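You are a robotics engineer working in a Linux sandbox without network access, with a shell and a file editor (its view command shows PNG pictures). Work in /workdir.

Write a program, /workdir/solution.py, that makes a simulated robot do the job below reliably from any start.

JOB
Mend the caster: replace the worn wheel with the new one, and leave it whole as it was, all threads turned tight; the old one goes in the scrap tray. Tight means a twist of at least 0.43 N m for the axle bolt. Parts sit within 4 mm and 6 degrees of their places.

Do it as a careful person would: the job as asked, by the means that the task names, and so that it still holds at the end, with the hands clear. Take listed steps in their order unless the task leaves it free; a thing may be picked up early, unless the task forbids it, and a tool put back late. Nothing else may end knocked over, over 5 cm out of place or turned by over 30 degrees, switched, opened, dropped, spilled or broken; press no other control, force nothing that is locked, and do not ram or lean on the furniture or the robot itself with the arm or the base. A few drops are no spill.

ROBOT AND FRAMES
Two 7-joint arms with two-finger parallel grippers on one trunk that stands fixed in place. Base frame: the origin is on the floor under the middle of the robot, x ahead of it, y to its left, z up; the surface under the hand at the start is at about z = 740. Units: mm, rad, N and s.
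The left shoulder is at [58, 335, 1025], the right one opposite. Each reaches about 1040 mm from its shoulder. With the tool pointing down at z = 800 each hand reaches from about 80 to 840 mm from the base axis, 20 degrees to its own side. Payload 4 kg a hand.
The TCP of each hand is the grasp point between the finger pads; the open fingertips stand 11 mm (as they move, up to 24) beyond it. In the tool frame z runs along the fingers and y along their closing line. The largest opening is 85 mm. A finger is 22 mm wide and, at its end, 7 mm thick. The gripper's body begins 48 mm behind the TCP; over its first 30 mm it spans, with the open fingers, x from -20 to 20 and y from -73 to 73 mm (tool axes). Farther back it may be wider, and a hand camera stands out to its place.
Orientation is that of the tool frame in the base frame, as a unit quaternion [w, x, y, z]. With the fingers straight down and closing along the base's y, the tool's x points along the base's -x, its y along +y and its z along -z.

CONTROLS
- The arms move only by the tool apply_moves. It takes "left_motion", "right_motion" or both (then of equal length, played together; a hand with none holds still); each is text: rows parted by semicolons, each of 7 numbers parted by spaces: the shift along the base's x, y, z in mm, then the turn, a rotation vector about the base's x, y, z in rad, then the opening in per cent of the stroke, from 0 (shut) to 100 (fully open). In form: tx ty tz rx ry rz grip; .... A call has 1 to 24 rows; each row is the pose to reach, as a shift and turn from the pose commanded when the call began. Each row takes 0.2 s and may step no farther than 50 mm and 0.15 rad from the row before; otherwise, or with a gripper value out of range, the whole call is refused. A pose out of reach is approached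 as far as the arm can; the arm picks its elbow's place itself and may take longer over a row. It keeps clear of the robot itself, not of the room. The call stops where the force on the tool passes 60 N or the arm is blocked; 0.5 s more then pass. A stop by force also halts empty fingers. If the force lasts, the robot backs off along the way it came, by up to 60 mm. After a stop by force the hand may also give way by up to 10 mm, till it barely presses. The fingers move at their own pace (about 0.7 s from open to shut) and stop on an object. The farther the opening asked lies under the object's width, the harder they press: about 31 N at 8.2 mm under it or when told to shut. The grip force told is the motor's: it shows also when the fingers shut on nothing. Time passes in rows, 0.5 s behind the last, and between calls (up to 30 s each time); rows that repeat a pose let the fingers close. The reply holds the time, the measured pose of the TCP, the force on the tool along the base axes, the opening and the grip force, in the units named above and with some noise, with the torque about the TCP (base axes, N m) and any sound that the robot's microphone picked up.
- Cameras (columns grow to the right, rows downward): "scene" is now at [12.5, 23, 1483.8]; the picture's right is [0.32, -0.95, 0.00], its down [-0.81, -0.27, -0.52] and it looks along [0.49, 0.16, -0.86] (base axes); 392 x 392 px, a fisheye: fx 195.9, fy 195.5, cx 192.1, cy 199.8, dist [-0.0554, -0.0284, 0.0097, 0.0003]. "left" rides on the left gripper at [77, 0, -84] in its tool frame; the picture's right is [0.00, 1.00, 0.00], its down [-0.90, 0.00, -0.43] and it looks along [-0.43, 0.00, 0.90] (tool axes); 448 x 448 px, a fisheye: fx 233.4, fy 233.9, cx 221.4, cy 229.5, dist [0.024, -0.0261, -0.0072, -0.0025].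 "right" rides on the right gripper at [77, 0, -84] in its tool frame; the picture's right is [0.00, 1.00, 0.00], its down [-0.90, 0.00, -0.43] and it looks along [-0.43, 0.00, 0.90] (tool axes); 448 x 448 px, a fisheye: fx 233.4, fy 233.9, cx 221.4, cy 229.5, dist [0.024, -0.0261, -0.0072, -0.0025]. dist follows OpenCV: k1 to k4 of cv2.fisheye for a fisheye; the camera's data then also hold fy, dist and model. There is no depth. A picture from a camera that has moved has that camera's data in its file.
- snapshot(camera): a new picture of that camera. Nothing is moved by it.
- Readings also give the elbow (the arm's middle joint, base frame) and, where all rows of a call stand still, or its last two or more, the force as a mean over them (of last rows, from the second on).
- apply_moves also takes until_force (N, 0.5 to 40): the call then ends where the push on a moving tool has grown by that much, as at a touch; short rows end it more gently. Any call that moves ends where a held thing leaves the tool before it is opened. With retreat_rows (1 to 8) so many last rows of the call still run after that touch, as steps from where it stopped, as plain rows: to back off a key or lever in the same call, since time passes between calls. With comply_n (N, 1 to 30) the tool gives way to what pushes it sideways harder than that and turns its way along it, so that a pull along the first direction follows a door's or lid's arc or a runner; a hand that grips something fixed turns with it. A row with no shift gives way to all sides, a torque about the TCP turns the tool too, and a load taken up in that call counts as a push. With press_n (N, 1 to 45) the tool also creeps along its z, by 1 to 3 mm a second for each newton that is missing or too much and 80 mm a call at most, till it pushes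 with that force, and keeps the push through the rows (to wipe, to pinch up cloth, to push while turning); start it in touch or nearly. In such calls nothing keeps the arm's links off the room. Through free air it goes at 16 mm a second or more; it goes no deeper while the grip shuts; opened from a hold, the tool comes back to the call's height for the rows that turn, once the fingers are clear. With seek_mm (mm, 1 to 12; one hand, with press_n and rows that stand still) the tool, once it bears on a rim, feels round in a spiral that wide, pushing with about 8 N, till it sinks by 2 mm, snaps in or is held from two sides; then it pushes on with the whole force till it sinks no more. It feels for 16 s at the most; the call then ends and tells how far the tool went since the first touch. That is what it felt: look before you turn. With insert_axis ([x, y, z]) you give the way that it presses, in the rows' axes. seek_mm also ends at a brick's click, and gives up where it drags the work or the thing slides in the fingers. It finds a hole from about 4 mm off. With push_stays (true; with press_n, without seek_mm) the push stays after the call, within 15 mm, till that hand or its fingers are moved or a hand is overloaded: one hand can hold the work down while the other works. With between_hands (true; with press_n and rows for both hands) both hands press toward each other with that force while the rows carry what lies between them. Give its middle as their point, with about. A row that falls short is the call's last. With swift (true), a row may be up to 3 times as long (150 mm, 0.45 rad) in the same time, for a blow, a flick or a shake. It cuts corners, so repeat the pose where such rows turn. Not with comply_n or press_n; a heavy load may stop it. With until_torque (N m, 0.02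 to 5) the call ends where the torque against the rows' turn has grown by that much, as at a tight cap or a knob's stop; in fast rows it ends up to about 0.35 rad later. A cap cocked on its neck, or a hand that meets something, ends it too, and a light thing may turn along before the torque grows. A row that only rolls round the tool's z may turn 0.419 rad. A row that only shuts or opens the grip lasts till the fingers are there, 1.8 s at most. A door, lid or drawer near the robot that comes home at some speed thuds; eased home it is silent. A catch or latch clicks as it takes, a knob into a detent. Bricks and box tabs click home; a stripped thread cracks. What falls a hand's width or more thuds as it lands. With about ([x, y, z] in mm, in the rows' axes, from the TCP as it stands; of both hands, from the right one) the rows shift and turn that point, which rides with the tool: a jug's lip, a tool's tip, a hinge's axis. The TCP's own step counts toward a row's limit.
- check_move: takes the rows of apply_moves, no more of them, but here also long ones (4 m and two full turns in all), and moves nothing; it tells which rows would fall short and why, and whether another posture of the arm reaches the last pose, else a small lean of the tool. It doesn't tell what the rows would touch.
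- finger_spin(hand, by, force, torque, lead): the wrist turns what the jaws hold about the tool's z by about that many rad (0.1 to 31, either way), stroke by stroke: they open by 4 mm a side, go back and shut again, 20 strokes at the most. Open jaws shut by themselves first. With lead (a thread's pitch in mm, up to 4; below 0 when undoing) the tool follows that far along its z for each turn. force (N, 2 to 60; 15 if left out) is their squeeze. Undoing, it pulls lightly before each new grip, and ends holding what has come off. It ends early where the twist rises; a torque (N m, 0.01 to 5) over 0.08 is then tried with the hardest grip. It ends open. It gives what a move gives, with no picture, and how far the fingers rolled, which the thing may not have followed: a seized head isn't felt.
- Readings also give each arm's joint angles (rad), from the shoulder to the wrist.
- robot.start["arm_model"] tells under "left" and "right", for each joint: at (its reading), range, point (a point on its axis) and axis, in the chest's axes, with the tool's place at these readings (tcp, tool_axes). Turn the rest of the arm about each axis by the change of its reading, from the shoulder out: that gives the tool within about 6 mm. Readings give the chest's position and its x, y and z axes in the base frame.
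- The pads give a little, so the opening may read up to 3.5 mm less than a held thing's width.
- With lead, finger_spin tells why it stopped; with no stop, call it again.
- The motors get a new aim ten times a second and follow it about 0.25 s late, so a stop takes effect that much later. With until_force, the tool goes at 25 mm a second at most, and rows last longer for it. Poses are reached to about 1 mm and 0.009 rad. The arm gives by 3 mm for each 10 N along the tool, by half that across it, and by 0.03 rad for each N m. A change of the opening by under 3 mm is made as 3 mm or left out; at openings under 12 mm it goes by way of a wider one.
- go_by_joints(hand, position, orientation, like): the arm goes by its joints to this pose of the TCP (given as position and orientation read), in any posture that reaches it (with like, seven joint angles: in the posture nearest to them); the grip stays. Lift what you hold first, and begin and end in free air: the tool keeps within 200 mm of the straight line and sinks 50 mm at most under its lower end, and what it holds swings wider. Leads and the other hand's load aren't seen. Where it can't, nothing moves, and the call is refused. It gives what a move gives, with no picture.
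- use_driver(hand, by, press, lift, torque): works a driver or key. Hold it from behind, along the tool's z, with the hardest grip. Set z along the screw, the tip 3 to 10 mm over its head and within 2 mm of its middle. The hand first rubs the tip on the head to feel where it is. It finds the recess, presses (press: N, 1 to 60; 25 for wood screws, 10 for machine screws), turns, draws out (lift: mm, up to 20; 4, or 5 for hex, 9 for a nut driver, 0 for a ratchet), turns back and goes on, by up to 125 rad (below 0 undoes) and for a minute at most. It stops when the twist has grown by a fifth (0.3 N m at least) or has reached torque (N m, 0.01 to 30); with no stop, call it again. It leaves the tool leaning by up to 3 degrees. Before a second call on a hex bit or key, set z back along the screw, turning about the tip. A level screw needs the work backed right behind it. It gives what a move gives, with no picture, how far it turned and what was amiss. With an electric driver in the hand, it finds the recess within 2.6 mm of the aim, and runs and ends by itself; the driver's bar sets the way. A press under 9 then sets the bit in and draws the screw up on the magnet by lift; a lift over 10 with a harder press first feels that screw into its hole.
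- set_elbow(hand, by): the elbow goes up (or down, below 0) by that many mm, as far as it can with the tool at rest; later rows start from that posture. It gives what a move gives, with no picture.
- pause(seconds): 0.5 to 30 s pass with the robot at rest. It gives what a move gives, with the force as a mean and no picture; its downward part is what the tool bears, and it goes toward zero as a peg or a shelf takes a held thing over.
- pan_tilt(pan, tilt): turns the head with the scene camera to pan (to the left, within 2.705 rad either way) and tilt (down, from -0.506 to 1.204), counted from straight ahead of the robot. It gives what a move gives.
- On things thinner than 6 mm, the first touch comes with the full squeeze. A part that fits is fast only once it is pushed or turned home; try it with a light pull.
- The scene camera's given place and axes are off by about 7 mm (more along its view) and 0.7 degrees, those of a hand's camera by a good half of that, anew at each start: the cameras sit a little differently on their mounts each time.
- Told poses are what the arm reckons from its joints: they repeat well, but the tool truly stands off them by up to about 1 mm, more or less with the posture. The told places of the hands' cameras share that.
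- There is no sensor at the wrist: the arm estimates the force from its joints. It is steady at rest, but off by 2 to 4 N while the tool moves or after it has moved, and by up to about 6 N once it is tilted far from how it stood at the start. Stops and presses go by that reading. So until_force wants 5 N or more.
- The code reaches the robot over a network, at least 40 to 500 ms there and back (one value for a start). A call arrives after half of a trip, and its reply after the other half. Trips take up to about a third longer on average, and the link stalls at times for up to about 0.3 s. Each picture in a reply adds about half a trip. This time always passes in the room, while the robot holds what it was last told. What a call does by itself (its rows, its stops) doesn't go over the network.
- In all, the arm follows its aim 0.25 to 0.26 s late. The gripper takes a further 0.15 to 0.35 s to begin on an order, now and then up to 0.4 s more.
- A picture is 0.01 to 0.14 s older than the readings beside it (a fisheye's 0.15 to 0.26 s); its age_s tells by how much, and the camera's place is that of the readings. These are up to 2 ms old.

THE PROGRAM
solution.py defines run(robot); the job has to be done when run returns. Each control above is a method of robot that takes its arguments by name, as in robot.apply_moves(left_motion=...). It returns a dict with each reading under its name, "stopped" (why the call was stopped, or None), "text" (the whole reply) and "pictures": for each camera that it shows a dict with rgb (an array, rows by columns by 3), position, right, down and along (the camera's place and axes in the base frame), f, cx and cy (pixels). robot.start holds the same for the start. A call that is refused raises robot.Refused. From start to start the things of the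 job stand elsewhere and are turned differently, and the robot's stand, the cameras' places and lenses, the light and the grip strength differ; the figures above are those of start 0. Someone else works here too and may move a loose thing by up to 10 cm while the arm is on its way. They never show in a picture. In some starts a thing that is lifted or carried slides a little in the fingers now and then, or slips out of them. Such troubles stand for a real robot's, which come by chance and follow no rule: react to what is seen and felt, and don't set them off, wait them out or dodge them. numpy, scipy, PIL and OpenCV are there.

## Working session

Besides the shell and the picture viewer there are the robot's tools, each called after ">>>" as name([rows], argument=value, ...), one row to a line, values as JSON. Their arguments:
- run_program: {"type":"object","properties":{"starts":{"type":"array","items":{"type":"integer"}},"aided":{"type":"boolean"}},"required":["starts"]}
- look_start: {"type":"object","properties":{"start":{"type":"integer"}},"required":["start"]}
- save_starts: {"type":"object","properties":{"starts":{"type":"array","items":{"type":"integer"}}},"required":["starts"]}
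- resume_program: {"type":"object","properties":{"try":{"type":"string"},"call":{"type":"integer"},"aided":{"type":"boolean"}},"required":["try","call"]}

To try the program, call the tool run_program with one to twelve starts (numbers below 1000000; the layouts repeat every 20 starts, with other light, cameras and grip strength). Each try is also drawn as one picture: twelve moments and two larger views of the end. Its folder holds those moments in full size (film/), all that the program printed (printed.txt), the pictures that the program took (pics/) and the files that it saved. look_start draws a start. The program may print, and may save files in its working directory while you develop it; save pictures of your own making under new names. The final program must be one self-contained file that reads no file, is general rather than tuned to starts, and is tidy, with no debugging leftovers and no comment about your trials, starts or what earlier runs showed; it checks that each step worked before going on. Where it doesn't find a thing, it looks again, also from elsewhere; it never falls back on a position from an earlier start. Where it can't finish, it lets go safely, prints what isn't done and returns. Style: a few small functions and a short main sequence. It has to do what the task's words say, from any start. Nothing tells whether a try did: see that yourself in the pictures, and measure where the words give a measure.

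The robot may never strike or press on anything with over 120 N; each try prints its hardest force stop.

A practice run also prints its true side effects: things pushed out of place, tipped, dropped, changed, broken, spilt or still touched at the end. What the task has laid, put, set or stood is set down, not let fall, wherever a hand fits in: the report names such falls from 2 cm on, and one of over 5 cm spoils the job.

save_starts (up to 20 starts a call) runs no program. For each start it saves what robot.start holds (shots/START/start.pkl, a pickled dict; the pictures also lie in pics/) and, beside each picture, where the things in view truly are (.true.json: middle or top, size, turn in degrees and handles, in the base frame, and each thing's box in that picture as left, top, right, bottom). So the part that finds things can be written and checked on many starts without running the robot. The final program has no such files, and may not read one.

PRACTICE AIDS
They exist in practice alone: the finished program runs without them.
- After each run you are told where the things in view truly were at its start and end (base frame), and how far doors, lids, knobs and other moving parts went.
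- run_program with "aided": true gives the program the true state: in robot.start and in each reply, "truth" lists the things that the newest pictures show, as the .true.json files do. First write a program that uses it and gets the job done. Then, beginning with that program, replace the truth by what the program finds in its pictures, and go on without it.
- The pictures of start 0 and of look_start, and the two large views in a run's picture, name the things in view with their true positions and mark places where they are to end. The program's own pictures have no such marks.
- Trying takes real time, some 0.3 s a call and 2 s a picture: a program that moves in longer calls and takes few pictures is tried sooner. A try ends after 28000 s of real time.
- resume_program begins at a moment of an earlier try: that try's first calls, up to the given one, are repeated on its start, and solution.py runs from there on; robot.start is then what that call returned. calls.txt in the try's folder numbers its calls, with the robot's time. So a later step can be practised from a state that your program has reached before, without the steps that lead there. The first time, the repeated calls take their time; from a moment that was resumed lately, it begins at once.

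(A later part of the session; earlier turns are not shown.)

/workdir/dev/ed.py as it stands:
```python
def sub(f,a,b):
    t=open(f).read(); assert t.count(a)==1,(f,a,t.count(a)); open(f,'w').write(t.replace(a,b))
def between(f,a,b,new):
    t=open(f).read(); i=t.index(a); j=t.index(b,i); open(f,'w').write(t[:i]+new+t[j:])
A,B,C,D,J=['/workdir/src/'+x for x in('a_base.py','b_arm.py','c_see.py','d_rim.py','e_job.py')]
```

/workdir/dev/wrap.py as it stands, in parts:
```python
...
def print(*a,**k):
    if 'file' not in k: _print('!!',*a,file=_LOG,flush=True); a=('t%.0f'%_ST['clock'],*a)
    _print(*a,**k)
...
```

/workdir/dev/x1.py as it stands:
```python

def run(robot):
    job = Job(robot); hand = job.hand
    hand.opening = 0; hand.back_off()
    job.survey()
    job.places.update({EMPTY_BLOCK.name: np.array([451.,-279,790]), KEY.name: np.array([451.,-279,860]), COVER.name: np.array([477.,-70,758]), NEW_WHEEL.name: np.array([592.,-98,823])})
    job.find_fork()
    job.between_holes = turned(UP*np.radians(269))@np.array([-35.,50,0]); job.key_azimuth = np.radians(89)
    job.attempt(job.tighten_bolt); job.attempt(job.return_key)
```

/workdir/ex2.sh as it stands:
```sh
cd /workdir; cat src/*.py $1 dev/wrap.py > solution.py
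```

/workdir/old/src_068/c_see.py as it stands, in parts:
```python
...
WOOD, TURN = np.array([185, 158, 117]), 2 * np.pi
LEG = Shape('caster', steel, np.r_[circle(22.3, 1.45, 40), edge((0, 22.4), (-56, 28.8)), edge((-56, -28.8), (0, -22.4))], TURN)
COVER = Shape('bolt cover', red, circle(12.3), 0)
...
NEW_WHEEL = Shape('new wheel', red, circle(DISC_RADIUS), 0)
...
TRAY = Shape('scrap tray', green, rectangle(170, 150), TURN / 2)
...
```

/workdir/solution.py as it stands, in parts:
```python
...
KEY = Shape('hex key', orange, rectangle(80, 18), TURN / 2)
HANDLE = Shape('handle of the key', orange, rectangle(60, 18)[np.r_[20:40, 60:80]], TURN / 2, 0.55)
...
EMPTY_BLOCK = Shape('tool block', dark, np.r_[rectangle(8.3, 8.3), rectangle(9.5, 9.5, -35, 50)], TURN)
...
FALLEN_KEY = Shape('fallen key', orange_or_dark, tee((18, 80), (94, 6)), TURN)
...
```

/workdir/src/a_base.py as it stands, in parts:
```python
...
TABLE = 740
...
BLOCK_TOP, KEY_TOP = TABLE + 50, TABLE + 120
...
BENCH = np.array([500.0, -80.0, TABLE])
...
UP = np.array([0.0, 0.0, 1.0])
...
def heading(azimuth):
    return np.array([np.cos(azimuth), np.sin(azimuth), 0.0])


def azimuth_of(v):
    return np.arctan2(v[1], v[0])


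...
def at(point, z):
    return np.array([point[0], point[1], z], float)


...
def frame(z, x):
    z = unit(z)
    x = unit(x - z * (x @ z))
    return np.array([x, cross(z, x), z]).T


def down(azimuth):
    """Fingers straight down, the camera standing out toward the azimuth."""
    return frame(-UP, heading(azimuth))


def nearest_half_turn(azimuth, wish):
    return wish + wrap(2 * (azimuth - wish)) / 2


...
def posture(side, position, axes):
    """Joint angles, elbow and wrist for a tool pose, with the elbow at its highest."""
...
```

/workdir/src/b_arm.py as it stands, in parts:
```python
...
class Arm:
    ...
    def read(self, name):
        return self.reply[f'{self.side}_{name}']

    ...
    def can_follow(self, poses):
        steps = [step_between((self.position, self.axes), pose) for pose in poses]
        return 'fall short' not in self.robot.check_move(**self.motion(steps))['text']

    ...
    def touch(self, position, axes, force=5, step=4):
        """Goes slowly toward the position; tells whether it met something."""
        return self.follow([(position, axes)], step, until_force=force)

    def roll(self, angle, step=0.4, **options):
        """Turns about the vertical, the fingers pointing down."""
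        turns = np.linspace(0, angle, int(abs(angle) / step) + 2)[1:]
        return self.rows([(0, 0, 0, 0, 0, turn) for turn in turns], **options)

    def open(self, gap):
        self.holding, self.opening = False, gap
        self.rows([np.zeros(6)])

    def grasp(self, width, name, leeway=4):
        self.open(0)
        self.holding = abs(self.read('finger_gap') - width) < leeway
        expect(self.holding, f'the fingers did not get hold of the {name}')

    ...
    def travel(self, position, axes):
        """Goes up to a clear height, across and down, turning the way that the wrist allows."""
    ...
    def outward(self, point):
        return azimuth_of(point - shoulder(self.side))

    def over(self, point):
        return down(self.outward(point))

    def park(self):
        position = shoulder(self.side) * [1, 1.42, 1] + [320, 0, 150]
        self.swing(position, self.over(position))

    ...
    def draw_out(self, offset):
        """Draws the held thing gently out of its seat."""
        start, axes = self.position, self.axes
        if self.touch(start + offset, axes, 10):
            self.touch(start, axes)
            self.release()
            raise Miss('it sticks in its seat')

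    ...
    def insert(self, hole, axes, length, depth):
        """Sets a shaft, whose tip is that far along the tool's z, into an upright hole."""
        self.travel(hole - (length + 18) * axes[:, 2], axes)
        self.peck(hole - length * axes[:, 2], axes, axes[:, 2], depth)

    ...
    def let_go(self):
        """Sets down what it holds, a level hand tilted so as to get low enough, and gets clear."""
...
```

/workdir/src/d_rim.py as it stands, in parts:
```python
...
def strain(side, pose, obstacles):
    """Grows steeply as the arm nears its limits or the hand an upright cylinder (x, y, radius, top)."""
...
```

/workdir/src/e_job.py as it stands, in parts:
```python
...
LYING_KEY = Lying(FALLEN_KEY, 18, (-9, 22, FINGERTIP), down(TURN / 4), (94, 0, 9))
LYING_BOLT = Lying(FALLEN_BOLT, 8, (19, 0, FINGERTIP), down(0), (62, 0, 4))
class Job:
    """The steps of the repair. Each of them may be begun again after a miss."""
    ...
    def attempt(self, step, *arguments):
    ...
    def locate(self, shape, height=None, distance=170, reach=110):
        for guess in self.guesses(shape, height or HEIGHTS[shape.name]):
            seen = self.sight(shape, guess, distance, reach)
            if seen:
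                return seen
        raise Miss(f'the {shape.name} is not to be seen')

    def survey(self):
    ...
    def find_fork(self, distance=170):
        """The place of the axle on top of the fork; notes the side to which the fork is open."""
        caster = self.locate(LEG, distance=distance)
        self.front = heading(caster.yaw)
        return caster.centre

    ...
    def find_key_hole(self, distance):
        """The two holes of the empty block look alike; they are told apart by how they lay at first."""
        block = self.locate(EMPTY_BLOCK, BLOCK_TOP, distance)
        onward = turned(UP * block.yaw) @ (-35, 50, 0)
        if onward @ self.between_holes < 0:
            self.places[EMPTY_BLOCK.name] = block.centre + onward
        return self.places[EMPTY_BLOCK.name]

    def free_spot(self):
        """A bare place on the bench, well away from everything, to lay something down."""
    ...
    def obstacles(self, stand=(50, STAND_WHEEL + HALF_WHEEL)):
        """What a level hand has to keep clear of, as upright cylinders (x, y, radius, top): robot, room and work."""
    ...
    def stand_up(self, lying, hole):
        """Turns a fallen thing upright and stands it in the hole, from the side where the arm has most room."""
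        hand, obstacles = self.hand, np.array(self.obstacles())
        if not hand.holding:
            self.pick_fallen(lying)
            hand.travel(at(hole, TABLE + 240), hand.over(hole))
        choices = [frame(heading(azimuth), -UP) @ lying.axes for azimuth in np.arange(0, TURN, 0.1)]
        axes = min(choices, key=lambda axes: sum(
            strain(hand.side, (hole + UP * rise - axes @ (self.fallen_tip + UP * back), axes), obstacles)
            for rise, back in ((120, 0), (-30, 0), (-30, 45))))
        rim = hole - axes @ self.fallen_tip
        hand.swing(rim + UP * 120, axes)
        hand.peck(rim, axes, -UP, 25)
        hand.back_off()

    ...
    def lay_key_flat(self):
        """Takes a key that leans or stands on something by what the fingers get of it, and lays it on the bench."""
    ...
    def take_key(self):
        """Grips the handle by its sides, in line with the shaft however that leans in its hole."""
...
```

```bash
cd /workdir && python - <<'E'
import sys; sys.path.insert(0,'dev')
from ed import *
between(J,"    def lay_key_flat(self):","    def take_key(self):",'''    def lay_key_flat(self):
        """Takes a key that leans or stands on something by what the fingers get of it, and lays it on the bench."""
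        hand, handle = self.hand, self.locate(HANDLE, TABLE + 40, 260)
        azimuth = nearest_half_turn(handle.yaw, hand.outward(handle.centre))
        hand.open(40)
        hand.travel(at(handle.centre, TABLE + 160), down(azimuth))
        hand.touch(at(handle.centre, TABLE + 25), hand.axes)
        hand.grasp(14, 'key', 10)
        hand.draw_out(UP * 60)
        spot = self.places[FALLEN_KEY.name] = self.free_spot()
        try:
            hand.travel(spot + UP * 200, hand.over(spot))
        finally:
            hand.let_go()

    def find_key(self):
        """The key in its block; one that has fallen is stood there again."""
        with suppress(Miss):
            return self.locate(KEY)
        try:
            self.locate(FALLEN_KEY, TABLE + 7, 220)
        except Miss:
            self.lay_key_flat()
        self.attempt(self.stand_up, LYING_KEY, self.find_key_hole(220))
        self.places[KEY.name] = self.places.pop(EMPTY_BLOCK.name)
        return self.locate(KEY)

''')
E
sh ex2.sh dev/x1.py
```

```text
(no output)
```

>>> resume_program(try="runs/068_start410", call=267, aided=true)

```text
start 410: the program ran to its end; ended at 1298 s after 305 calls; force stops 0; side effects: caster key is still touched; picture: runs/070_start410/film.png
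truly, at the start (base frame, mm): caster holder middle [550.0, 102.0, 799.0], turned -104.0 degrees; new wheel middle [592.0, -98.0, 809.0], turned -125.0 degrees; thread guard middle [497.0, 115.0, 834.0], turned -104.0 degrees; bolt cover middle [497.0, 115.0, 863.0], turned -104.0 degrees; worn wheel middle [497.0, 115.0, 826.0], turned -104.0 degrees; scrap tray top [510.0, 330.0, 744.0], turned -90.0 degrees; scrap tray middle [510.0, 330.0, 760.0], turned -90.0 degrees; hex key middle [451.0, -280.0, 804.0], turned -92.0 degrees; leaflet middle [810.0, 225.0, 873.0], turned -84.0 degrees; tool block middle [471.0, -270.0, 765.0], turned -92.0 degrees; wheel stand middle [592.0, -98.0, 770.0], turned -125.0 degrees
truly, at the end (base frame, mm): caster holder middle [549.0, 101.0, 799.0], turned -103.0 degrees; new wheel middle [498.0, 114.0, 826.0], turned -106.0 degrees; thread guard middle [497.0, 114.0, 834.0], turned -88.0 degrees; axle bolt middle [496.0, 114.0, 827.0], turned 111.0 degrees; bolt cover middle [477.0, -70.0, 749.0], turned -152.0 degrees; worn wheel middle [504.0, 316.0, 758.0], turned -75.0 degrees; scrap tray top [510.0, 330.0, 744.0], turned -90.0 degrees; hex key middle [428.0, -288.0, 973.0], turned 96.0 degrees; tool block middle [472.0, -270.0, 765.0], turned -92.0 degrees; wheel stand middle [592.0, -97.0, 770.0], turned -125.0 degrees
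t868 tighten_bolt: it sticks in its seat
t967 tighten_bolt: it sticks in its seat
t1074 tighten_bolt: it sticks in its seat
t1179 tighten_bolt: it sticks in its seat
t1286 stand_up: the arm finds no way to a pose
t1296 stand_up: a pose is out of reach
t1296 stand_up: the arm finds no way to a pose
t1296 stand_up: the arm finds no way to a pose
t1296 stand_up: the arm finds no way to a pose
t1296 ~~~~~~~~~~~^^
  File "solution.py", line 801, in find_key
    self.attempt(self.stand_up, LYING_KEY, self.find_key_hole(220))
    ~~~~~~~~~~~~^^^^^^^^^^^^^^^^^^^^^^^^^^^^^^^^^^^^^^^^^^^^^^^^^^^
  File "solution.py", line 1129, in _att
    _l('== %s %.0f'%(step.__name__,_ST['clock'])); return _attempt(self,step,*a)
                                                          ~~~~~~~~^^^^^^^^^^^^^^
  File "solution.py", line 604, in attempt
    raise GiveUp(step.__name__)
<run_path>.GiveUp: stand_up

t1296 end
```

```bash
cd /workdir && python dev/lg.py 070_start410 stand_up 2>/dev/null | cut -c1-200 | tail -40; ls runs/070_start410; cat dev/lg.py | head -30
```

```text
== stand_up 1256
see fallen key [406.8 89.5 747.0] y167 g1.0 m0.71 s0.54
see fallen key [406.7 89.7 747.0] y167 g1.2 m0.75 s0.68
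#289 1277 r [410.4 66.4 762.3] F[-0 -0 -0] tz0.10 gap40.0 q7 -2.38 {uf: 5} row 15 F
REFUSED go_by_joints it found no way there; nothing moved {hand: right, position: [429.05321951069095, -268.86155871210633, 1012.9619111121731], orientation: [0.15058433946987843, -0.15058433946987837
#294 check right hand would fall short: row 1 (row 1: the arm would meet the robots body; short by 21.0 mm and 1.466 rad; another posture of the arm reaches the
!! stand_up: the arm finds no way to a pose
REFUSED go_by_joints it found no way there; nothing moved {hand: right, position: [429.05321951069095, -268.86155871210633, 1012.9619111121731], orientation: [0.15058433946987843, -0.15058433946987837
#296 check every row is in reach
!! stand_up: a pose is out of reach
REFUSED go_by_joints it found no way there; nothing moved {hand: right, position: [429.05321951069095, -268.86155871210633, 1012.9619111121731], orientation: [0.15058433946987843, -0.15058433946987837
#298 check right hand would fall short: row 1 (row 1: the arm would meet the robots body; short by 9.0 mm and 0.75 rad; another posture of the arm reaches the l
!! stand_up: the arm finds no way to a pose
REFUSED go_by_joints it found no way there; nothing moved {hand: right, position: [429.05321951069095, -268.86155871210633, 1012.9619111121731], orientation: [0.15058433946987843, -0.15058433946987837
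#299 check right hand would fall short: row 1 (row 1: the arm would meet the robots body; short by 9.0 mm and 0.75 rad; another posture of the arm reaches the l
!! stand_up: the arm finds no way to a pose
REFUSED go_by_joints it found no way there; nothing moved {hand: right, position: [429.05321951069095, -268.86155871210633, 1012.9619111121731], orientation: [0.15058433946987843, -0.15058433946987837
#300 check right hand would fall short: row 1 (row 1: the arm would meet the robots body; short by 9.0 mm and 0.75 rad; another posture of the arm reaches the l
!! stand_up: the arm finds no way to a pose
!! ~~~~~~~~~~~^^
File "solution.py", line 801, in find_key
self.attempt(self.stand_up, LYING_KEY, self.find_key_hole(220))
~~~~~~~~~~~~^^^^^^^^^^^^^^^^^^^^^^^^^^^^^^^^^^^^^^^^^^^^^^^^^^^
File "solution.py", line 1129, in _att
_l(== %s %.0f%(step.__name__,_ST[clock])); return _attempt(self,step,*a)
~~~~~~~~^^^^^^^^^^^^^^
File "solution.py", line 604, in attempt
raise GiveUp(step.__name__)
<run_path>.GiveUp: stand_up

!! end

calls.txt
film
film.png
log.txt
pics
printed.txt
solution.py
import sys,re
# lg.py run from_step [to_step] [-a]: compact log
a=[x for x in sys.argv[1:] if x[0]!='-']; every='-a' in sys.argv; truth='-t' in sys.argv
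L=open(f'/workdir/runs/{a[0]}/log.txt').read().split('\n'); on=False
for l in L:
    if a[1].isdigit():
        m=re.match(r'  #(\d+)',l)
        if m: on=int(a[1])<=int(m.group(1))<=int(a[2])
    elif l.startswith('=='):
        if len(a)>2: on=(on or l.startswith('== '+a[1])) and not l.startswith('== '+a[2])
        else: on=l.startswith('== '+a[1])
    if not on: continue
    if ' snap ' in l and not truth: continue
    if re.match(r'  #\d+ \d+ [rl]  .*q7 \S+\s*$',l) and not every: continue
    l=l.replace("'",'').replace('stopped in row','row').replace('until_force','uf').replace('until_torque','ut')
    l=re.sub(r' \((right|left) hand\)','',l); l=re.sub(r': the force on the tool changed.*',' F',l); l=re.sub(r': the torque grew.*',' T',l)
    print(re.sub(' +',' ',l).strip()[:230])
```

View /workdir/runs/070_start410/film.png

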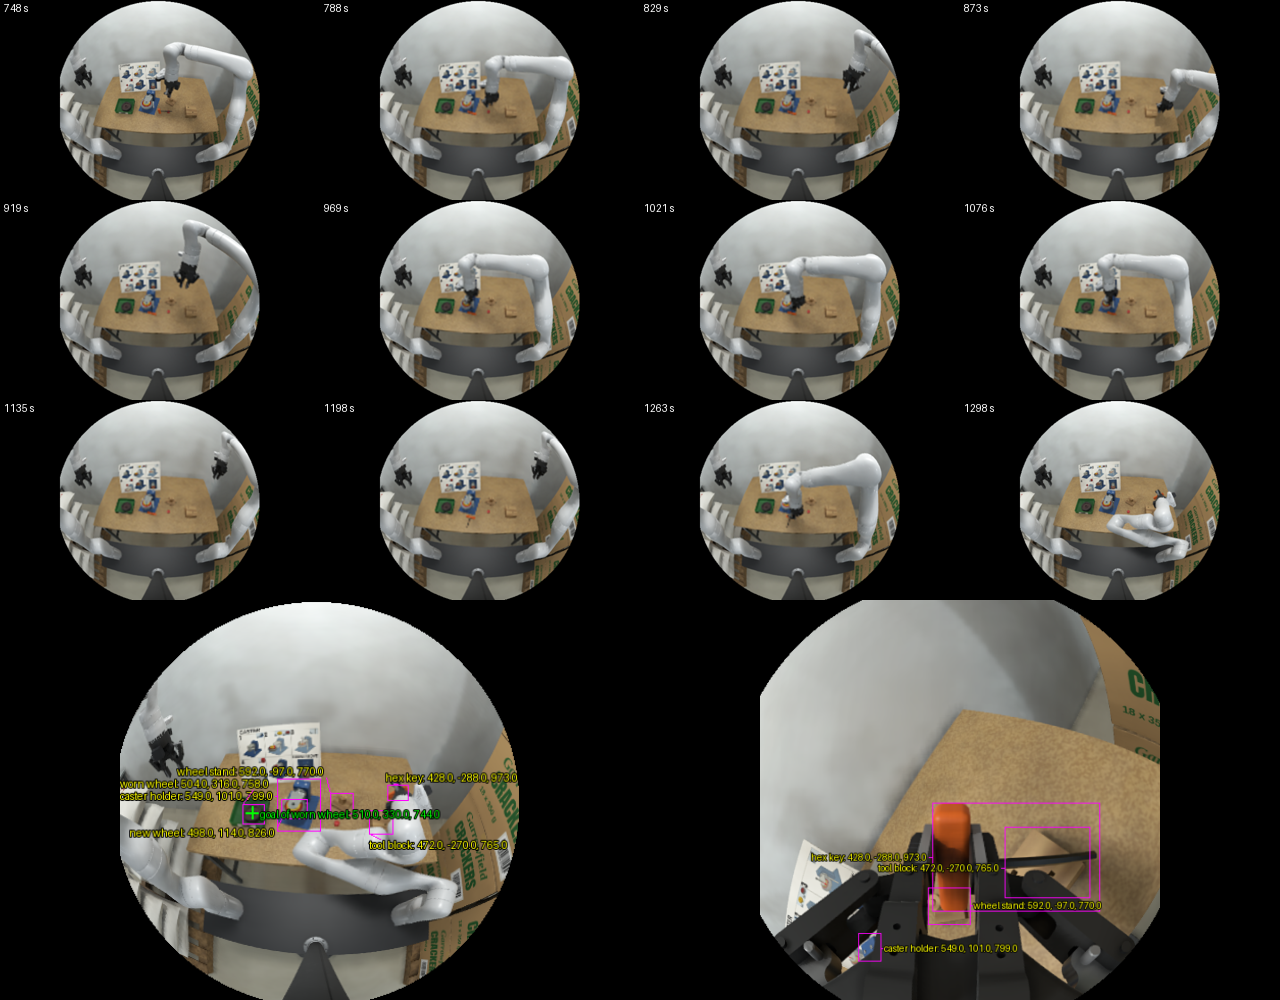

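```bash
cd /workdir && grep -m1 "REFUSED go_by" runs/070_start410/log.txt | cut -c1-700; grep "#294" runs/070_start410/log.txt | cut -c1-600; cat > /tmp/t1.py <<'E'
import sys; sys.path.insert(0,'/workdir')
import numpy as np
src=''.join(open('/workdir/src/'+f).read() for f in ('a_base.py','b_arm.py','c_see.py','d_rim.py','e_job.py'))
exec(src)
np.set_printoptions(precision=2,suppress=True,linewidth=200)
class R: start={'left_finger_gap':85,'right_finger_gap':85}
job=Job(R)
job.places={LEG.name:np.array([497,115,854.]),NEW_WHEEL.name:np.array([592,-98,823.]),KEY.name:np.array([451,-279,860.]),TRAY.name:np.array([510,330,780.]),COVER.name:np.array([477,-70,758.])}
job.front=heading(np.radians(166))
ob=np.array(job.obstacles()); hole=np.array([451,-279,790.])
lying=LYING_KEY
tip=(np.array(lying.tip)-lying.grip)@lying.axes
print(tip)
for az in np.arange(0,TURN,0.2):
    axes=frame(heading(az),-UP)@lying.axes
    ps=[(hole + UP * rise - axes @ (tip + UP * back), axes) for rise, back in ((120, 0), (-30, 0), (-30, 45))]
    s=[strain('right',p,ob) for p in ps]
    j,e,w=posture('right',*ps[0])
    print('%.1f'%az,np.array(s),axes[:,2],axes[:,0],j,e.round(),w.round())
E
python /tmp/t1.py
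```

```text
  REFUSED go_by_joints it found no way there; nothing moved {'hand': 'right', 'position': [429.05321951069095, -268.86155871210633, 1012.9619111121731], 'orientation': [0.15058433946987843, -0.15058433946987837, 0.6908866453380181, -0.6908866453380181], 'like': [0.9591705454339248, 0.8317383838699717, 7.51060644254351e-17, 1.9612184495300629, 1.0674724784720142, 1.7443548748916256, 1.874703100054045]}
  #294 check right hand would fall short: row 1 (row 1: the arm would meet the robot's body; short by 21.0 mm and 1.466 rad; another posture of the arm reaches the
[-22.  103.   13.5]
0.0 [ 904.23 1124.77 1349.87] [-1.  0.  0.] [ 0.  1. -0.] [ 0.1   1.4  -0.    0.44 -0.37  2.85  1.22] [ 473. -288. 1097.] [ 774. -257. 1013.]
0.2 [ 967.21 1009.05 1551.18] [-0.98 -0.2   0.  ] [-0.2   0.98 -0.  ] [ 0.19  1.39 -0.    0.46  0.03  2.86  1.6 ] [ 467. -251. 1100.] [ 763. -193. 1013.]
0.4 [ 531.9   314.56 1227.96] [-0.92 -0.39  0.  ] [-0.39  0.92 -0.  ] [ 0.28  1.35 -0.    0.55  0.35  2.79  1.9 ] [ 455. -216. 1116.] [ 740. -133. 1013.]
0.6 [212.01 109.48 730.05] [-0.83 -0.56  0.  ] [-0.56  0.83 -0.  ] [0.37 1.29 0.   0.69 0.52 2.67 2.04] [ 437. -183. 1140.] [ 705.  -78. 1013.]
0.8 [ 82.33  48.84 223.23] [-0.7  -0.72  0.  ] [-0.72  0.7  -0.  ] [0.46 1.23 0.   0.86 0.62 2.54 2.11] [ 415. -154. 1167.] [ 660.  -32. 1013.]
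1.0 [ 39.23  40.72 125.59] [-0.54 -0.84  0.  ] [-0.84  0.54 -0.  ] [ 0.55  1.15 -0.    1.03  0.7   2.39  2.12] [ 388. -129. 1195.] [ 607.    5. 1013.]
1.2 [ 25.89  39.87 105.96] [-0.36 -0.93  0.  ] [-0.93  0.36 -0.  ] [ 0.64  1.08 -0.    1.22  0.76  2.25  2.11] [ 359. -109. 1222.] [ 548.   30. 1013.]
1.4 [21.83 10.14 32.11] [-0.17 -0.99  0.  ] [-0.99  0.17 -0.  ] [0.72 1.01 0.   1.41 0.82 2.11 2.08] [ 328.  -95. 1248.] [ 484.   43. 1013.]
1.6 [0.6  3.45 1.8 ] [ 0.03 -1.    0.  ] [-1.   -0.03 -0.  ] [ 0.8   0.94 -0.    1.6   0.89  1.98  2.03] [ 296.  -85. 1272.] [ 420.   43. 1013.]
1.8 [0.21 3.28 1.49] [ 0.23 -0.97  0.  ] [-0.97 -0.23 -0.  ] [ 0.88  0.88 -0.    1.79  0.97  1.85  1.95] [ 266.  -80. 1293.] [ 356.   31. 1013.]
2.0 [0.09 3.25 1.42] [ 0.42 -0.91  0.  ] [-0.91 -0.42 -0.  ] [ 0.96  0.82 -0.    1.99  1.07  1.73  1.86] [ 238.  -77. 1311.] [ 297.    6. 1013.]
2.2 [0.09 3.25 1.41] [ 0.59 -0.81  0.  ] [-0.81 -0.59 -0.  ] [ 1.02  0.78 -0.    2.19  1.18  1.64  1.73] [ 215.  -76. 1323.] [ 243.  -31. 1013.]
2.4 [0.32 3.33 1.47] [ 0.74 -0.68  0.  ] [-0.68 -0.74 -0.  ] [1.07 0.77 0.   2.39 1.33 1.57 1.56] [ 200.  -73. 1327.] [ 198.  -77. 1013.]
2.6 [21.7   3.65  1.76] [ 0.86 -0.52  0.  ] [-0.52 -0.86 -0.  ] [ 1.09  0.8  -0.    2.59  1.51  1.55  1.32] [ 199.  -61. 1317.] [ 163. -131. 1013.]
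2.8 [30.51 24.86 23.01] [ 0.94 -0.33  0.  ] [-0.33 -0.94 -0.  ] [ 1.05  0.96 -0.    2.81  1.72  1.67  0.95] [ 231.  -32. 1268.] [ 139. -192. 1013.]
3.0 [70.22 33.27 39.6 ] [ 0.99 -0.14  0.  ] [-0.14 -0.99 -0.  ] [ 0.83  1.28 -0.    2.99  1.86  2.1   0.52] [ 331.  -32. 1146.] [ 128. -255. 1013.]
3.2 [ 428.31 4647.5   403.06] [1.   0.06 0.  ] [ 0.06 -1.   -0.  ] [ 0.14  1.33 -0.    2.99  2.92  2.74  1.37] [ 464. -271. 1126.] [ 130. -320. 1013.]
3.4 [74.11 40.78 55.25] [0.97 0.26 0.  ] [ 0.26 -0.97 -0.  ] [-0.56  1.28 -0.    2.99 -1.95  2.24  2.57] [ 402. -544. 1145.] [ 144. -383. 1013.]
3.6 [31.26 25.06 23.36] [0.9  0.44 0.  ] [ 0.44 -0.9  -0.  ] [-0.79  0.96  0.    2.82 -1.83  1.76  2.19] [ 304. -575. 1265.] [ 171. -442. 1013.]
3.8 [21.81  3.69  1.82] [0.79 0.61 0.  ] [ 0.61 -0.79 -0.  ] [-0.83  0.81 -0.    2.6  -1.65  1.59  1.83] [ 264. -555. 1317.] [ 209. -494. 1013.]
4.0 [0.34 3.34 1.51] [0.65 0.76 0.  ] [ 0.76 -0.65 -0.  ] [-0.81  0.77 -0.    2.39 -1.47  1.57  1.59] [ 261. -543. 1327.] [ 257. -538. 1013.]
4.2 [0.22 3.39 3.74] [0.49 0.87 0.  ] [ 0.87 -0.49 -0.  ] [-0.76  0.78 -0.    2.19 -1.32  1.61  1.41] [ 274. -535. 1323.] [ 312. -571. 1013.]
4.4 [ 1.74  4.92 51.2 ] [0.31 0.95 0.  ] [ 0.95 -0.31 -0.  ] [-0.7   0.82  0.    1.99 -1.2   1.69  1.27] [ 296. -529. 1311.] [ 373. -593. 1013.]
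4.6 [ 5.96  9.1  99.3 ] [0.11 0.99 0.  ] [ 0.99 -0.11 -0.  ] [-0.63  0.88  0.    1.8  -1.1   1.79  1.16] [ 322. -520. 1294.] [ 437. -602. 1013.]
4.8 [ 5.35  8.35 99.45] [-0.09  1.    0.  ] [ 1.    0.09 -0.  ] [-0.55  0.94 -0.    1.6  -1.02  1.91  1.07] [ 350. -507. 1273.] [ 501. -599. 1013.]
5.0 [ 2.06  4.66 38.1 ] [-0.28  0.96  0.  ] [ 0.96  0.28 -0.  ] [-0.46  1.01  0.    1.41 -0.96  2.04  1.  ] [ 378. -490. 1249.] [ 564. -582. 1013.]
5.2 [23.1  24.44 25.67] [-0.47  0.88  0.  ] [ 0.88  0.47 -0.  ] [-0.38  1.08 -0.    1.22 -0.9   2.17  0.95] [ 405. -467. 1223.] [ 622. -554. 1013.]
5.4 [29.69 27.1  33.89] [-0.63  0.77  0.  ] [ 0.77  0.63 -0.  ] [-0.29  1.15 -0.    1.04 -0.86  2.31  0.91] [ 428. -441. 1196.] [ 673. -515. 1013.]
5.6 [51.29 36.78 96.45] [-0.78  0.63  0.  ] [ 0.63  0.78 -0.  ] [-0.2   1.22 -0.    0.86 -0.81  2.45  0.89] [ 448. -410. 1168.] [ 715. -466. 1013.]
5.8 [119.29  71.91 333.07] [-0.89  0.46  0.  ] [ 0.46  0.89 -0.  ] [-0.12  1.29 -0.    0.7  -0.76  2.59  0.89] [ 462. -377. 1141.] [ 747. -410. 1013.]
6.0 [312.27 201.25 660.71] [-0.96  0.28  0.  ] [ 0.28  0.96 -0.  ] [-0.03  1.35 -0.    0.56 -0.67  2.72  0.94] [ 471. -341. 1117.] [ 767. -348. 1013.]
6.2 [ 718.09  724.29 1150.3 ] [-1.    0.08  0.  ] [ 0.08  1.   -0.  ] [ 0.06  1.39 -0.    0.46 -0.49  2.83  1.1 ] [ 473. -303. 1100.] [ 775. -284. 1013.]
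```

```bash
cd /workdir && python - <<'E'
import sys; sys.path.insert(0,'dev')
from ed import *
sub(J,"hand.travel(at(hole, TABLE + 240), hand.over(hole))","hand.travel(BENCH + UP * 400, hand.over(BENCH))")
E
cat > dev/x2.py <<'E'
def run(robot):
    job = Job(robot); hand = job.hand
    job.survey()
    axle = job.find_fork()
    hole = at(job.places[KEY.name], BLOCK_TOP)
    out = []
    for lying, h in ((LYING_KEY, hole), (LYING_BOLT, axle)):
        obstacles = np.array(job.obstacles())
        tip = (np.array(lying.tip) - lying.grip) @ lying.axes
        hand.open(0)
        hand.travel(BENCH + UP * 400, hand.over(BENCH))
        choices = [frame(heading(azimuth), -UP) @ lying.axes for azimuth in np.arange(0, TURN, 0.1)]
        f = lambda axes: sum(strain(hand.side, (h + UP * rise - axes @ (tip + UP * back), axes), obstacles) for rise, back in ((120, 0), (-30, 0), (-30, 45)))
        axes = min(choices, key=f)
        rim = h - axes @ tip
        p = rim + UP * 120
        try:
            hand.reply = robot.go_by_joints(hand='right', position=p.tolist(), orientation=np.roll(Rotation.from_matrix(axes).as_quat(), 1).tolist(), like=posture('right', p, axes)[0].tolist())
            ok = hand.can_follow([(rim - UP * 25, axes)])
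            out.append('%s s%.1f az%.0f ok follow=%s' % (lying.shape.name, f(axes), np.degrees(azimuth_of(axes[:, 2])), ok))
            hand.park()
        except robot.Refused as e:
            out.append('%s s%.1f az%.0f REFUSED' % (lying.shape.name, f(axes), np.degrees(azimuth_of(axes[:, 2]))))
    print(out)
E
sh ex2.sh dev/x2.py
```

```text
(no output)
```

>>> run_program(starts=[10,1,2,3,4,5,6,7,8,9], aided=true)

```text
start 10: the program ran to its end; ended at 57 s after 18 calls; force stops 0; side effects: none; picture: runs/071_start10/film.png
truly, at the start (base frame, mm): caster holder middle [550.0, 102.0, 799.0], turned -104.0 degrees; new wheel middle [592.0, -98.0, 809.0], turned -125.0 degrees; thread guard middle [497.0, 115.0, 834.0], turned -104.0 degrees; bolt cover middle [497.0, 115.0, 863.0], turned -104.0 degrees; worn wheel middle [497.0, 115.0, 826.0], turned -104.0 degrees; scrap tray top [510.0, 330.0, 744.0], turned -90.0 degrees; hex key middle [451.0, -280.0, 804.0], turned -92.0 degrees; scrap tray middle [510.0, 330.0, 760.0], turned -90.0 degrees; wheel stand middle [592.0, -98.0, 770.0], turned -125.0 degrees; tool block middle [471.0, -270.0, 765.0], turned -92.0 degrees
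truly, at the end (base frame, mm): caster holder middle [550.0, 102.0, 799.0], turned -104.0 degrees; new wheel middle [592.0, -98.0, 809.0], turned -125.0 degrees; thread guard middle [497.0, 115.0, 834.0], turned -104.0 degrees; bolt cover middle [497.0, 115.0, 863.0], turned -104.0 degrees; worn wheel middle [497.0, 115.0, 826.0], turned -104.0 degrees; scrap tray top [510.0, 330.0, 744.0], turned -90.0 degrees; hex key middle [451.0, -280.0, 804.0], turned -92.0 degrees
t56 ['fallen key s4.7 az-60 ok follow=True', 'fallen bolt s0.3 az-2 ok follow=True']
t56 end

start 1: the program ran to its end; ended at 56 s after 18 calls; force stops 0; side effects: none; picture: runs/071_start1/film.png
truly, at the start (base frame, mm): caster holder middle [416.0, 11.0, 799.0], turned -92.0 degrees; new wheel middle [485.0, -185.0, 809.0], turned -89.0 degrees; thread guard middle [361.0, 13.0, 834.0], turned -92.0 degrees; bolt cover middle [361.0, 13.0, 863.0], turned -92.0 degrees; worn wheel middle [361.0, 13.0, 826.0], turned -92.0 degrees; scrap tray top [460.0, 280.0, 744.0], turned -90.0 degrees; scrap tray middle [460.0, 280.0, 760.0], turned -90.0 degrees; hex key middle [474.0, -333.0, 804.0], turned -114.0 degrees; wheel stand middle [485.0, -185.0, 770.0], turned -89.0 degrees; tool block middle [496.0, -332.0, 765.0], turned -114.0 degrees; leaflet middle [719.0, -10.0, 873.0], turned -73.0 degrees
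truly, at the end (base frame, mm): caster holder middle [416.0, 11.0, 799.0], turned -92.0 degrees; new wheel middle [485.0, -185.0, 809.0], turned -89.0 degrees; thread guard middle [361.0, 13.0, 834.0], turned -92.0 degrees; bolt cover middle [361.0, 13.0, 863.0], turned -92.0 degrees; worn wheel middle [361.0, 13.0, 826.0], turned -92.0 degrees; scrap tray top [460.0, 280.0, 744.0], turned -90.0 degrees; hex key middle [474.0, -333.0, 804.0], turned -114.0 degrees; tool block middle [496.0, -332.0, 765.0], turned -114.0 degrees
t56 ['fallen key s4.7 az55 ok follow=True', 'fallen bolt s0.6 az-25 ok follow=True']
t56 end

start 2: the program ran to its end; ended at 54 s after 18 calls; force stops 0; side effects: none; picture: runs/071_start2/film.png
truly, at the start (base frame, mm): caster holder middle [478.0, -44.0, 799.0], turned -78.0 degrees; new wheel middle [470.0, -224.0, 809.0], turned -114.0 degrees; thread guard middle [424.0, -55.0, 834.0], turned -78.0 degrees; bolt cover middle [424.0, -55.0, 863.0], turned -78.0 degrees; worn wheel middle [424.0, -55.0, 826.0], turned -78.0 degrees; scrap tray top [510.0, 230.0, 744.0], turned -90.0 degrees; wheel stand middle [470.0, -224.0, 770.0], turned -114.0 degrees; scrap tray middle [510.0, 230.0, 760.0], turned -90.0 degrees; hex key middle [603.0, -390.0, 804.0], turned -87.0 degrees
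truly, at the end (base frame, mm): caster holder middle [478.0, -44.0, 799.0], turned -78.0 degrees; new wheel middle [470.0, -224.0, 809.0], turned -114.0 degrees; thread guard middle [424.0, -55.0, 834.0], turned -78.0 degrees; bolt cover middle [424.0, -55.0, 863.0], turned -78.0 degrees; worn wheel middle [424.0, -55.0, 826.0], turned -78.0 degrees; scrap tray top [510.0, 230.0, 744.0], turned -90.0 degrees; hex key middle [603.0, -390.0, 804.0], turned -87.0 degrees
t54 ['fallen key s4.7 az43 ok follow=True', 'fallen bolt s0.6 az-31 ok follow=True']
t54 end

start 3: the program ran to its end; ended at 26 s after 8 calls; force stops 0; side effects: none; picture: runs/071_start3/film.png
truly, at the start (base frame, mm): caster holder middle [606.0, 6.0, 799.0], turned -117.0 degrees; new wheel middle [528.0, -197.0, 809.0], turned -68.0 degrees; thread guard middle [557.0, 31.0, 834.0], turned -117.0 degrees; bolt cover middle [557.0, 31.0, 863.0], turned -117.0 degrees; worn wheel middle [557.0, 31.0, 826.0], turned -117.0 degrees; scrap tray top [560.0, 280.0, 744.0], turned -90.0 degrees; wheel stand middle [528.0, -197.0, 770.0], turned -68.0 degrees; scrap tray middle [560.0, 280.0, 760.0], turned -90.0 degrees; hex key middle [644.0, -408.0, 804.0], turned -86.0 degrees; tool block middle [663.0, -397.0, 765.0], turned -86.0 degrees; leaflet middle [872.0, -40.0, 873.0], turned -86.0 degrees
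truly, at the end (base frame, mm): caster holder middle [606.0, 6.0, 799.0], turned -117.0 degrees; new wheel middle [528.0, -197.0, 809.0], turned -68.0 degrees; thread guard middle [557.0, 31.0, 834.0], turned -117.0 degrees; bolt cover middle [557.0, 31.0, 863.0], turned -117.0 degrees; worn wheel middle [557.0, 31.0, 826.0], turned -117.0 degrees; scrap tray top [560.0, 280.0, 744.0], turned -90.0 degrees; wheel stand middle [528.0, -197.0, 770.0], turned -68.0 degrees; scrap tray middle [560.0, 280.0, 760.0], turned -90.0 degrees; leaflet middle [872.0, -40.0, 873.0], turned -86.0 degrees; hex key middle [644.0, -408.0, 804.0], turned -86.0 degrees
t26 Traceback (most recent call last):
  File "solution.py", line 1156, in run
    try: _run(_Robot(robot))
         ~~~~^^^^^^^^^^^^^^^
  File "solution.py", line 1096, in run
    hole = at(job.places[KEY.name], BLOCK_TOP)
              ~~~~~~~~~~^^^^^^^^^^
KeyError: 'hex key'

t26 end

start 4: the program ran to its end; ended at 57 s after 18 calls; force stops 0; side effects: none; picture: runs/071_start4/film.png
truly, at the start (base frame, mm): caster holder middle [470.0, 69.0, 799.0], turned -64.0 degrees; new wheel middle [300.0, -121.0, 809.0], turned -105.0 degrees; thread guard middle [421.0, 45.0, 834.0], turned -64.0 degrees; bolt cover middle [421.0, 45.0, 863.0], turned -64.0 degrees; worn wheel middle [421.0, 45.0, 826.0], turned -64.0 degrees; scrap tray top [410.0, 280.0, 744.0], turned -90.0 degrees; wheel stand middle [300.0, -121.0, 770.0], turned -105.0 degrees; hex key middle [437.0, -368.0, 804.0], turned -110.0 degrees; scrap tray middle [410.0, 280.0, 760.0], turned -90.0 degrees; leaflet middle [730.0, 14.0, 873.0], turned -85.0 degrees; tool block middle [459.0, -366.0, 765.0], turned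 -110.0 degrees
truly, at the end (base frame, mm): caster holder middle [470.0, 69.0, 799.0], turned -64.0 degrees; new wheel middle [300.0, -121.0, 809.0], turned -105.0 degrees; thread guard middle [421.0, 45.0, 834.0], turned -64.0 degrees; bolt cover middle [421.0, 45.0, 863.0], turned -64.0 degrees; worn wheel middle [421.0, 45.0, 826.0], turned -64.0 degrees; scrap tray top [410.0, 280.0, 744.0], turned -90.0 degrees; hex key middle [437.0, -368.0, 804.0], turned -110.0 degrees; tool block middle [459.0, -366.0, 765.0], turned -110.0 degrees
t57 ['fallen key s4.9 az43 ok follow=True', 'fallen bolt s0.6 az-14 ok follow=True']
t57 end

start 5: the program ran to its end; ended at 27 s after 8 calls; force stops 0; side effects: none; picture: runs/071_start5/film.png
truly, at the start (base frame, mm): caster holder middle [615.0, -107.0, 799.0], turned -89.0 degrees; new wheel middle [512.0, -294.0, 809.0], turned -99.0 degrees; thread guard middle [560.0, -108.0, 834.0], turned -89.0 degrees; bolt cover middle [560.0, -108.0, 863.0], turned -89.0 degrees; worn wheel middle [560.0, -108.0, 826.0], turned -89.0 degrees; scrap tray top [560.0, 180.0, 744.0], turned -90.0 degrees; wheel stand middle [512.0, -294.0, 770.0], turned -99.0 degrees; scrap tray middle [560.0, 180.0, 760.0], turned -90.0 degrees; hex key middle [637.0, -452.0, 804.0], turned -93.0 degrees; tool block middle [658.0, -443.0, 765.0], turned -93.0 degrees
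truly, at the end (base frame, mm): caster holder middle [615.0, -107.0, 799.0], turned -89.0 degrees; new wheel middle [512.0, -294.0, 809.0], turned -99.0 degrees; thread guard middle [560.0, -108.0, 834.0], turned -89.0 degrees; bolt cover middle [560.0, -108.0, 863.0], turned -89.0 degrees; worn wheel middle [560.0, -108.0, 826.0], turned -89.0 degrees; scrap tray top [560.0, 180.0, 744.0], turned -90.0 degrees; wheel stand middle [512.0, -294.0, 770.0], turned -99.0 degrees; hex key middle [637.0, -452.0, 804.0], turned -93.0 degrees; scrap tray middle [560.0, 180.0, 760.0], turned -90.0 degrees; leaflet middle [857.0, -163.0, 873.0], turned -92.0 degrees; tool block middle [658.0, -443.0, 765.0], turned -93.0 degrees
t26 Traceback (most recent call last):
  File "solution.py", line 1156, in run
    try: _run(_Robot(robot))
         ~~~~^^^^^^^^^^^^^^^
  File "solution.py", line 1096, in run
    hole = at(job.places[KEY.name], BLOCK_TOP)
              ~~~~~~~~~~^^^^^^^^^^
KeyError: 'hex key'

t26 end

start 6: the program ran to its end; ended at 55 s after 18 calls; force stops 0; side effects: none; picture: runs/071_start6/film.png
truly, at the start (base frame, mm): caster holder middle [527.0, -31.0, 799.0], turned -119.0 degrees; new wheel middle [495.0, -239.0, 809.0], turned -75.0 degrees; thread guard middle [479.0, -5.0, 834.0], turned -119.0 degrees; bolt cover middle [479.0, -5.0, 863.0], turned -119.0 degrees; worn wheel middle [479.0, -5.0, 826.0], turned -119.0 degrees; scrap tray top [560.0, 230.0, 744.0], turned -90.0 degrees; hex key middle [550.0, -430.0, 804.0], turned -113.0 degrees; wheel stand middle [495.0, -239.0, 770.0], turned -75.0 degrees; tool block middle [573.0, -428.0, 765.0], turned -113.0 degrees; scrap tray middle [560.0, 230.0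, 760.0], turned -90.0 degrees
truly, at the end (base frame, mm): caster holder middle [527.0, -31.0, 799.0], turned -119.0 degrees; new wheel middle [495.0, -239.0, 809.0], turned -75.0 degrees; thread guard middle [479.0, -5.0, 834.0], turned -119.0 degrees; bolt cover middle [479.0, -5.0, 863.0], turned -119.0 degrees; worn wheel middle [479.0, -5.0, 826.0], turned -119.0 degrees; scrap tray top [560.0, 230.0, 744.0], turned -90.0 degrees; hex key middle [550.0, -430.0, 804.0], turned -113.0 degrees
t55 ['fallen key s4.7 az38 ok follow=True', 'fallen bolt s0.4 az-20 ok follow=True']
t55 end

start 7: the program ran to its end; ended at 60 s after 18 calls; force stops 0; side effects: none; picture: runs/071_start7/film.png
truly, at the start (base frame, mm): caster holder middle [596.0, 12.0, 799.0], turned -119.0 degrees; new wheel middle [625.0, -210.0, 809.0], turned -113.0 degrees; thread guard middle [548.0, 38.0, 834.0], turned -119.0 degrees; bolt cover middle [548.0, 38.0, 863.0], turned -119.0 degrees; worn wheel middle [548.0, 38.0, 826.0], turned -119.0 degrees; scrap tray top [560.0, 280.0, 744.0], turned -90.0 degrees; scrap tray middle [560.0, 280.0, 760.0], turned -90.0 degrees; wheel stand middle [625.0, -210.0, 770.0], turned -113.0 degrees
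truly, at the end (base frame, mm): caster holder middle [596.0, 12.0, 799.0], turned -119.0 degrees; new wheel middle [625.0, -210.0, 809.0], turned -113.0 degrees; thread guard middle [548.0, 38.0, 834.0], turned -119.0 degrees; bolt cover middle [548.0, 38.0, 863.0], turned -119.0 degrees; worn wheel middle [548.0, 38.0, 826.0], turned -119.0 degrees; scrap tray top [560.0, 280.0, 744.0], turned -90.0 degrees
t60 ['fallen key s4.6 az32 ok follow=True', 'fallen bolt s0.3 az-14 ok follow=True']
t60 end

start 8: the program ran to its end; ended at 57 s after 18 calls; force stops 0; side effects: none; picture: runs/071_start8/film.png
truly, at the start (base frame, mm): caster holder middle [511.0, 5.0, 799.0], turned -87.0 degrees; new wheel middle [625.0, -202.0, 809.0], turned -97.0 degrees; thread guard middle [456.0, 1.0, 834.0], turned -87.0 degrees; bolt cover middle [456.0, 1.0, 863.0], turned -87.0 degrees; worn wheel middle [456.0, 1.0, 826.0], turned -87.0 degrees; scrap tray top [560.0, 280.0, 744.0], turned -90.0 degrees; wheel stand middle [625.0, -202.0, 770.0], turned -97.0 degrees; hex key middle [698.0, -347.0, 804.0], turned -101.0 degrees; scrap tray middle [560.0, 280.0, 760.0], turned -90.0 degrees
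truly, at the end (base frame, mm): caster holder middle [511.0, 5.0, 799.0], turned -87.0 degrees; new wheel middle [625.0, -202.0, 809.0], turned -97.0 degrees; thread guard middle [456.0, 1.0, 834.0], turned -87.0 degrees; bolt cover middle [456.0, 1.0, 863.0], turned -87.0 degrees; worn wheel middle [456.0, 1.0, 826.0], turned -87.0 degrees; scrap tray top [560.0, 280.0, 744.0], turned -90.0 degrees
t57 ['fallen key s4.6 az38 ok follow=True', 'fallen bolt s0.4 az-20 ok follow=True']
t57 end

start 9: the program ran to its end; ended at 24 s after 8 calls; force stops 0; side effects: none; picture: runs/071_start9/film.png
truly, at the start (base frame, mm): caster holder middle [523.0, -7.0, 799.0], turned -97.0 degrees; new wheel middle [557.0, -176.0, 809.0], turned -90.0 degrees; thread guard middle [468.0, 0.0, 834.0], turned -97.0 degrees; bolt cover middle [468.0, 0.0, 863.0], turned -97.0 degrees; worn wheel middle [468.0, 0.0, 826.0], turned -97.0 degrees; scrap tray top [460.0, 230.0, 744.0], turned -90.0 degrees; wheel stand middle [557.0, -176.0, 770.0], turned -90.0 degrees; hex key middle [480.0, -422.0, 804.0], turned -125.0 degrees; scrap tray middle [460.0, 230.0, 760.0], turned -90.0 degrees; leaflet middle [788.0, -119.0, 873.0], turned -90.0 degrees; tool block middle [502.0, -425.0, 765.0], turned -125.0 degrees
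truly, at the end (base frame, mm): caster holder middle [523.0, -7.0, 799.0], turned -97.0 degrees; new wheel middle [557.0, -176.0, 809.0], turned -90.0 degrees; thread guard middle [468.0, 0.0, 834.0], turned -97.0 degrees; bolt cover middle [468.0, 0.0, 863.0], turned -97.0 degrees; worn wheel middle [468.0, 0.0, 826.0], turned -97.0 degrees; scrap tray top [460.0, 230.0, 744.0], turned -90.0 degrees; wheel stand middle [557.0, -176.0, 770.0], turned -90.0 degrees; scrap tray middle [460.0, 230.0, 760.0], turned -90.0 degrees; hex key middle [480.0, -422.0, 804.0], turned -125.0 degrees; leaflet middle [788.0, -119.0, 873.0], turned -90.0 degrees; tool block middle [502.0, -425.0, 765.0], turned -125.0 degrees
t24 Traceback (most recent call last):
  File "solution.py", line 1156, in run
    try: _run(_Robot(robot))
         ~~~~^^^^^^^^^^^^^^^
  File "solution.py", line 1096, in run
    hole = at(job.places[KEY.name], BLOCK_TOP)
              ~~~~~~~~~~^^^^^^^^^^
KeyError: 'hex key'

t24 end
```

```bash
cd /workdir && sh ex2.sh dev/x1.py
```

```text
(no output)
```

>>> resume_program(try="runs/068_start410", call=267, aided=true)

```text
start 410: the program ran to its end; ended at 1311 s after 316 calls; force stops 0; side effects: caster key is still touched; picture: runs/072_start410/film.png
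truly, at the start (base frame, mm): caster holder middle [550.0, 102.0, 799.0], turned -104.0 degrees; new wheel middle [592.0, -98.0, 809.0], turned -125.0 degrees; thread guard middle [497.0, 115.0, 834.0], turned -104.0 degrees; bolt cover middle [497.0, 115.0, 863.0], turned -104.0 degrees; worn wheel middle [497.0, 115.0, 826.0], turned -104.0 degrees; scrap tray top [510.0, 330.0, 744.0], turned -90.0 degrees; scrap tray middle [510.0, 330.0, 760.0], turned -90.0 degrees; hex key middle [451.0, -280.0, 804.0], turned -92.0 degrees; leaflet middle [810.0, 225.0, 873.0], turned -84.0 degrees; tool block middle [471.0, -270.0, 765.0], turned -92.0 degrees; wheel stand middle [592.0, -98.0, 770.0], turned -125.0 degrees
truly, at the end (base frame, mm): caster holder middle [550.0, 102.0, 799.0], turned -103.0 degrees; new wheel middle [498.0, 114.0, 826.0], turned -105.0 degrees; thread guard middle [497.0, 114.0, 834.0], turned -91.0 degrees; axle bolt middle [496.0, 114.0, 827.0], turned 111.0 degrees; bolt cover middle [477.0, -70.0, 749.0], turned -152.0 degrees; worn wheel middle [504.0, 316.0, 758.0], turned -75.0 degrees; scrap tray top [510.0, 330.0, 744.0], turned -90.0 degrees; hex key middle [509.0, -127.0, 1125.0], turned -150.0 degrees; wheel stand middle [592.0, -97.0, 770.0], turned -125.0 degrees; tool block middle [472.0, -270.0, 765.0], turned -92.0 degrees
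t866 tighten_bolt: it sticks in its seat
t971 tighten_bolt: it sticks in its seat
t1071 tighten_bolt: it sticks in its seat
t1176 tighten_bolt: it sticks in its seat
t1308 stand_up: the arm finds no way to a pose
t1308 stand_up: the arm finds no way to a pose
t1308 stand_up: the arm finds no way to a pose
t1308 stand_up: the arm finds no way to a pose
t1308 stand_up: the arm finds no way to a pose
t1308 ~~~~~~~~~~~^^
  File "solution.py", line 801, in find_key
    self.attempt(self.stand_up, LYING_KEY, self.find_key_hole(220))
    ~~~~~~~~~~~~^^^^^^^^^^^^^^^^^^^^^^^^^^^^^^^^^^^^^^^^^^^^^^^^^^^
  File "solution.py", line 1129, in _att
    _l('== %s %.0f'%(step.__name__,_ST['clock'])); return _attempt(self,step,*a)
                                                          ~~~~~~~~^^^^^^^^^^^^^^
  File "solution.py", line 604, in attempt
    raise GiveUp(step.__name__)
<run_path>.GiveUp: stand_up

t1308 end
```

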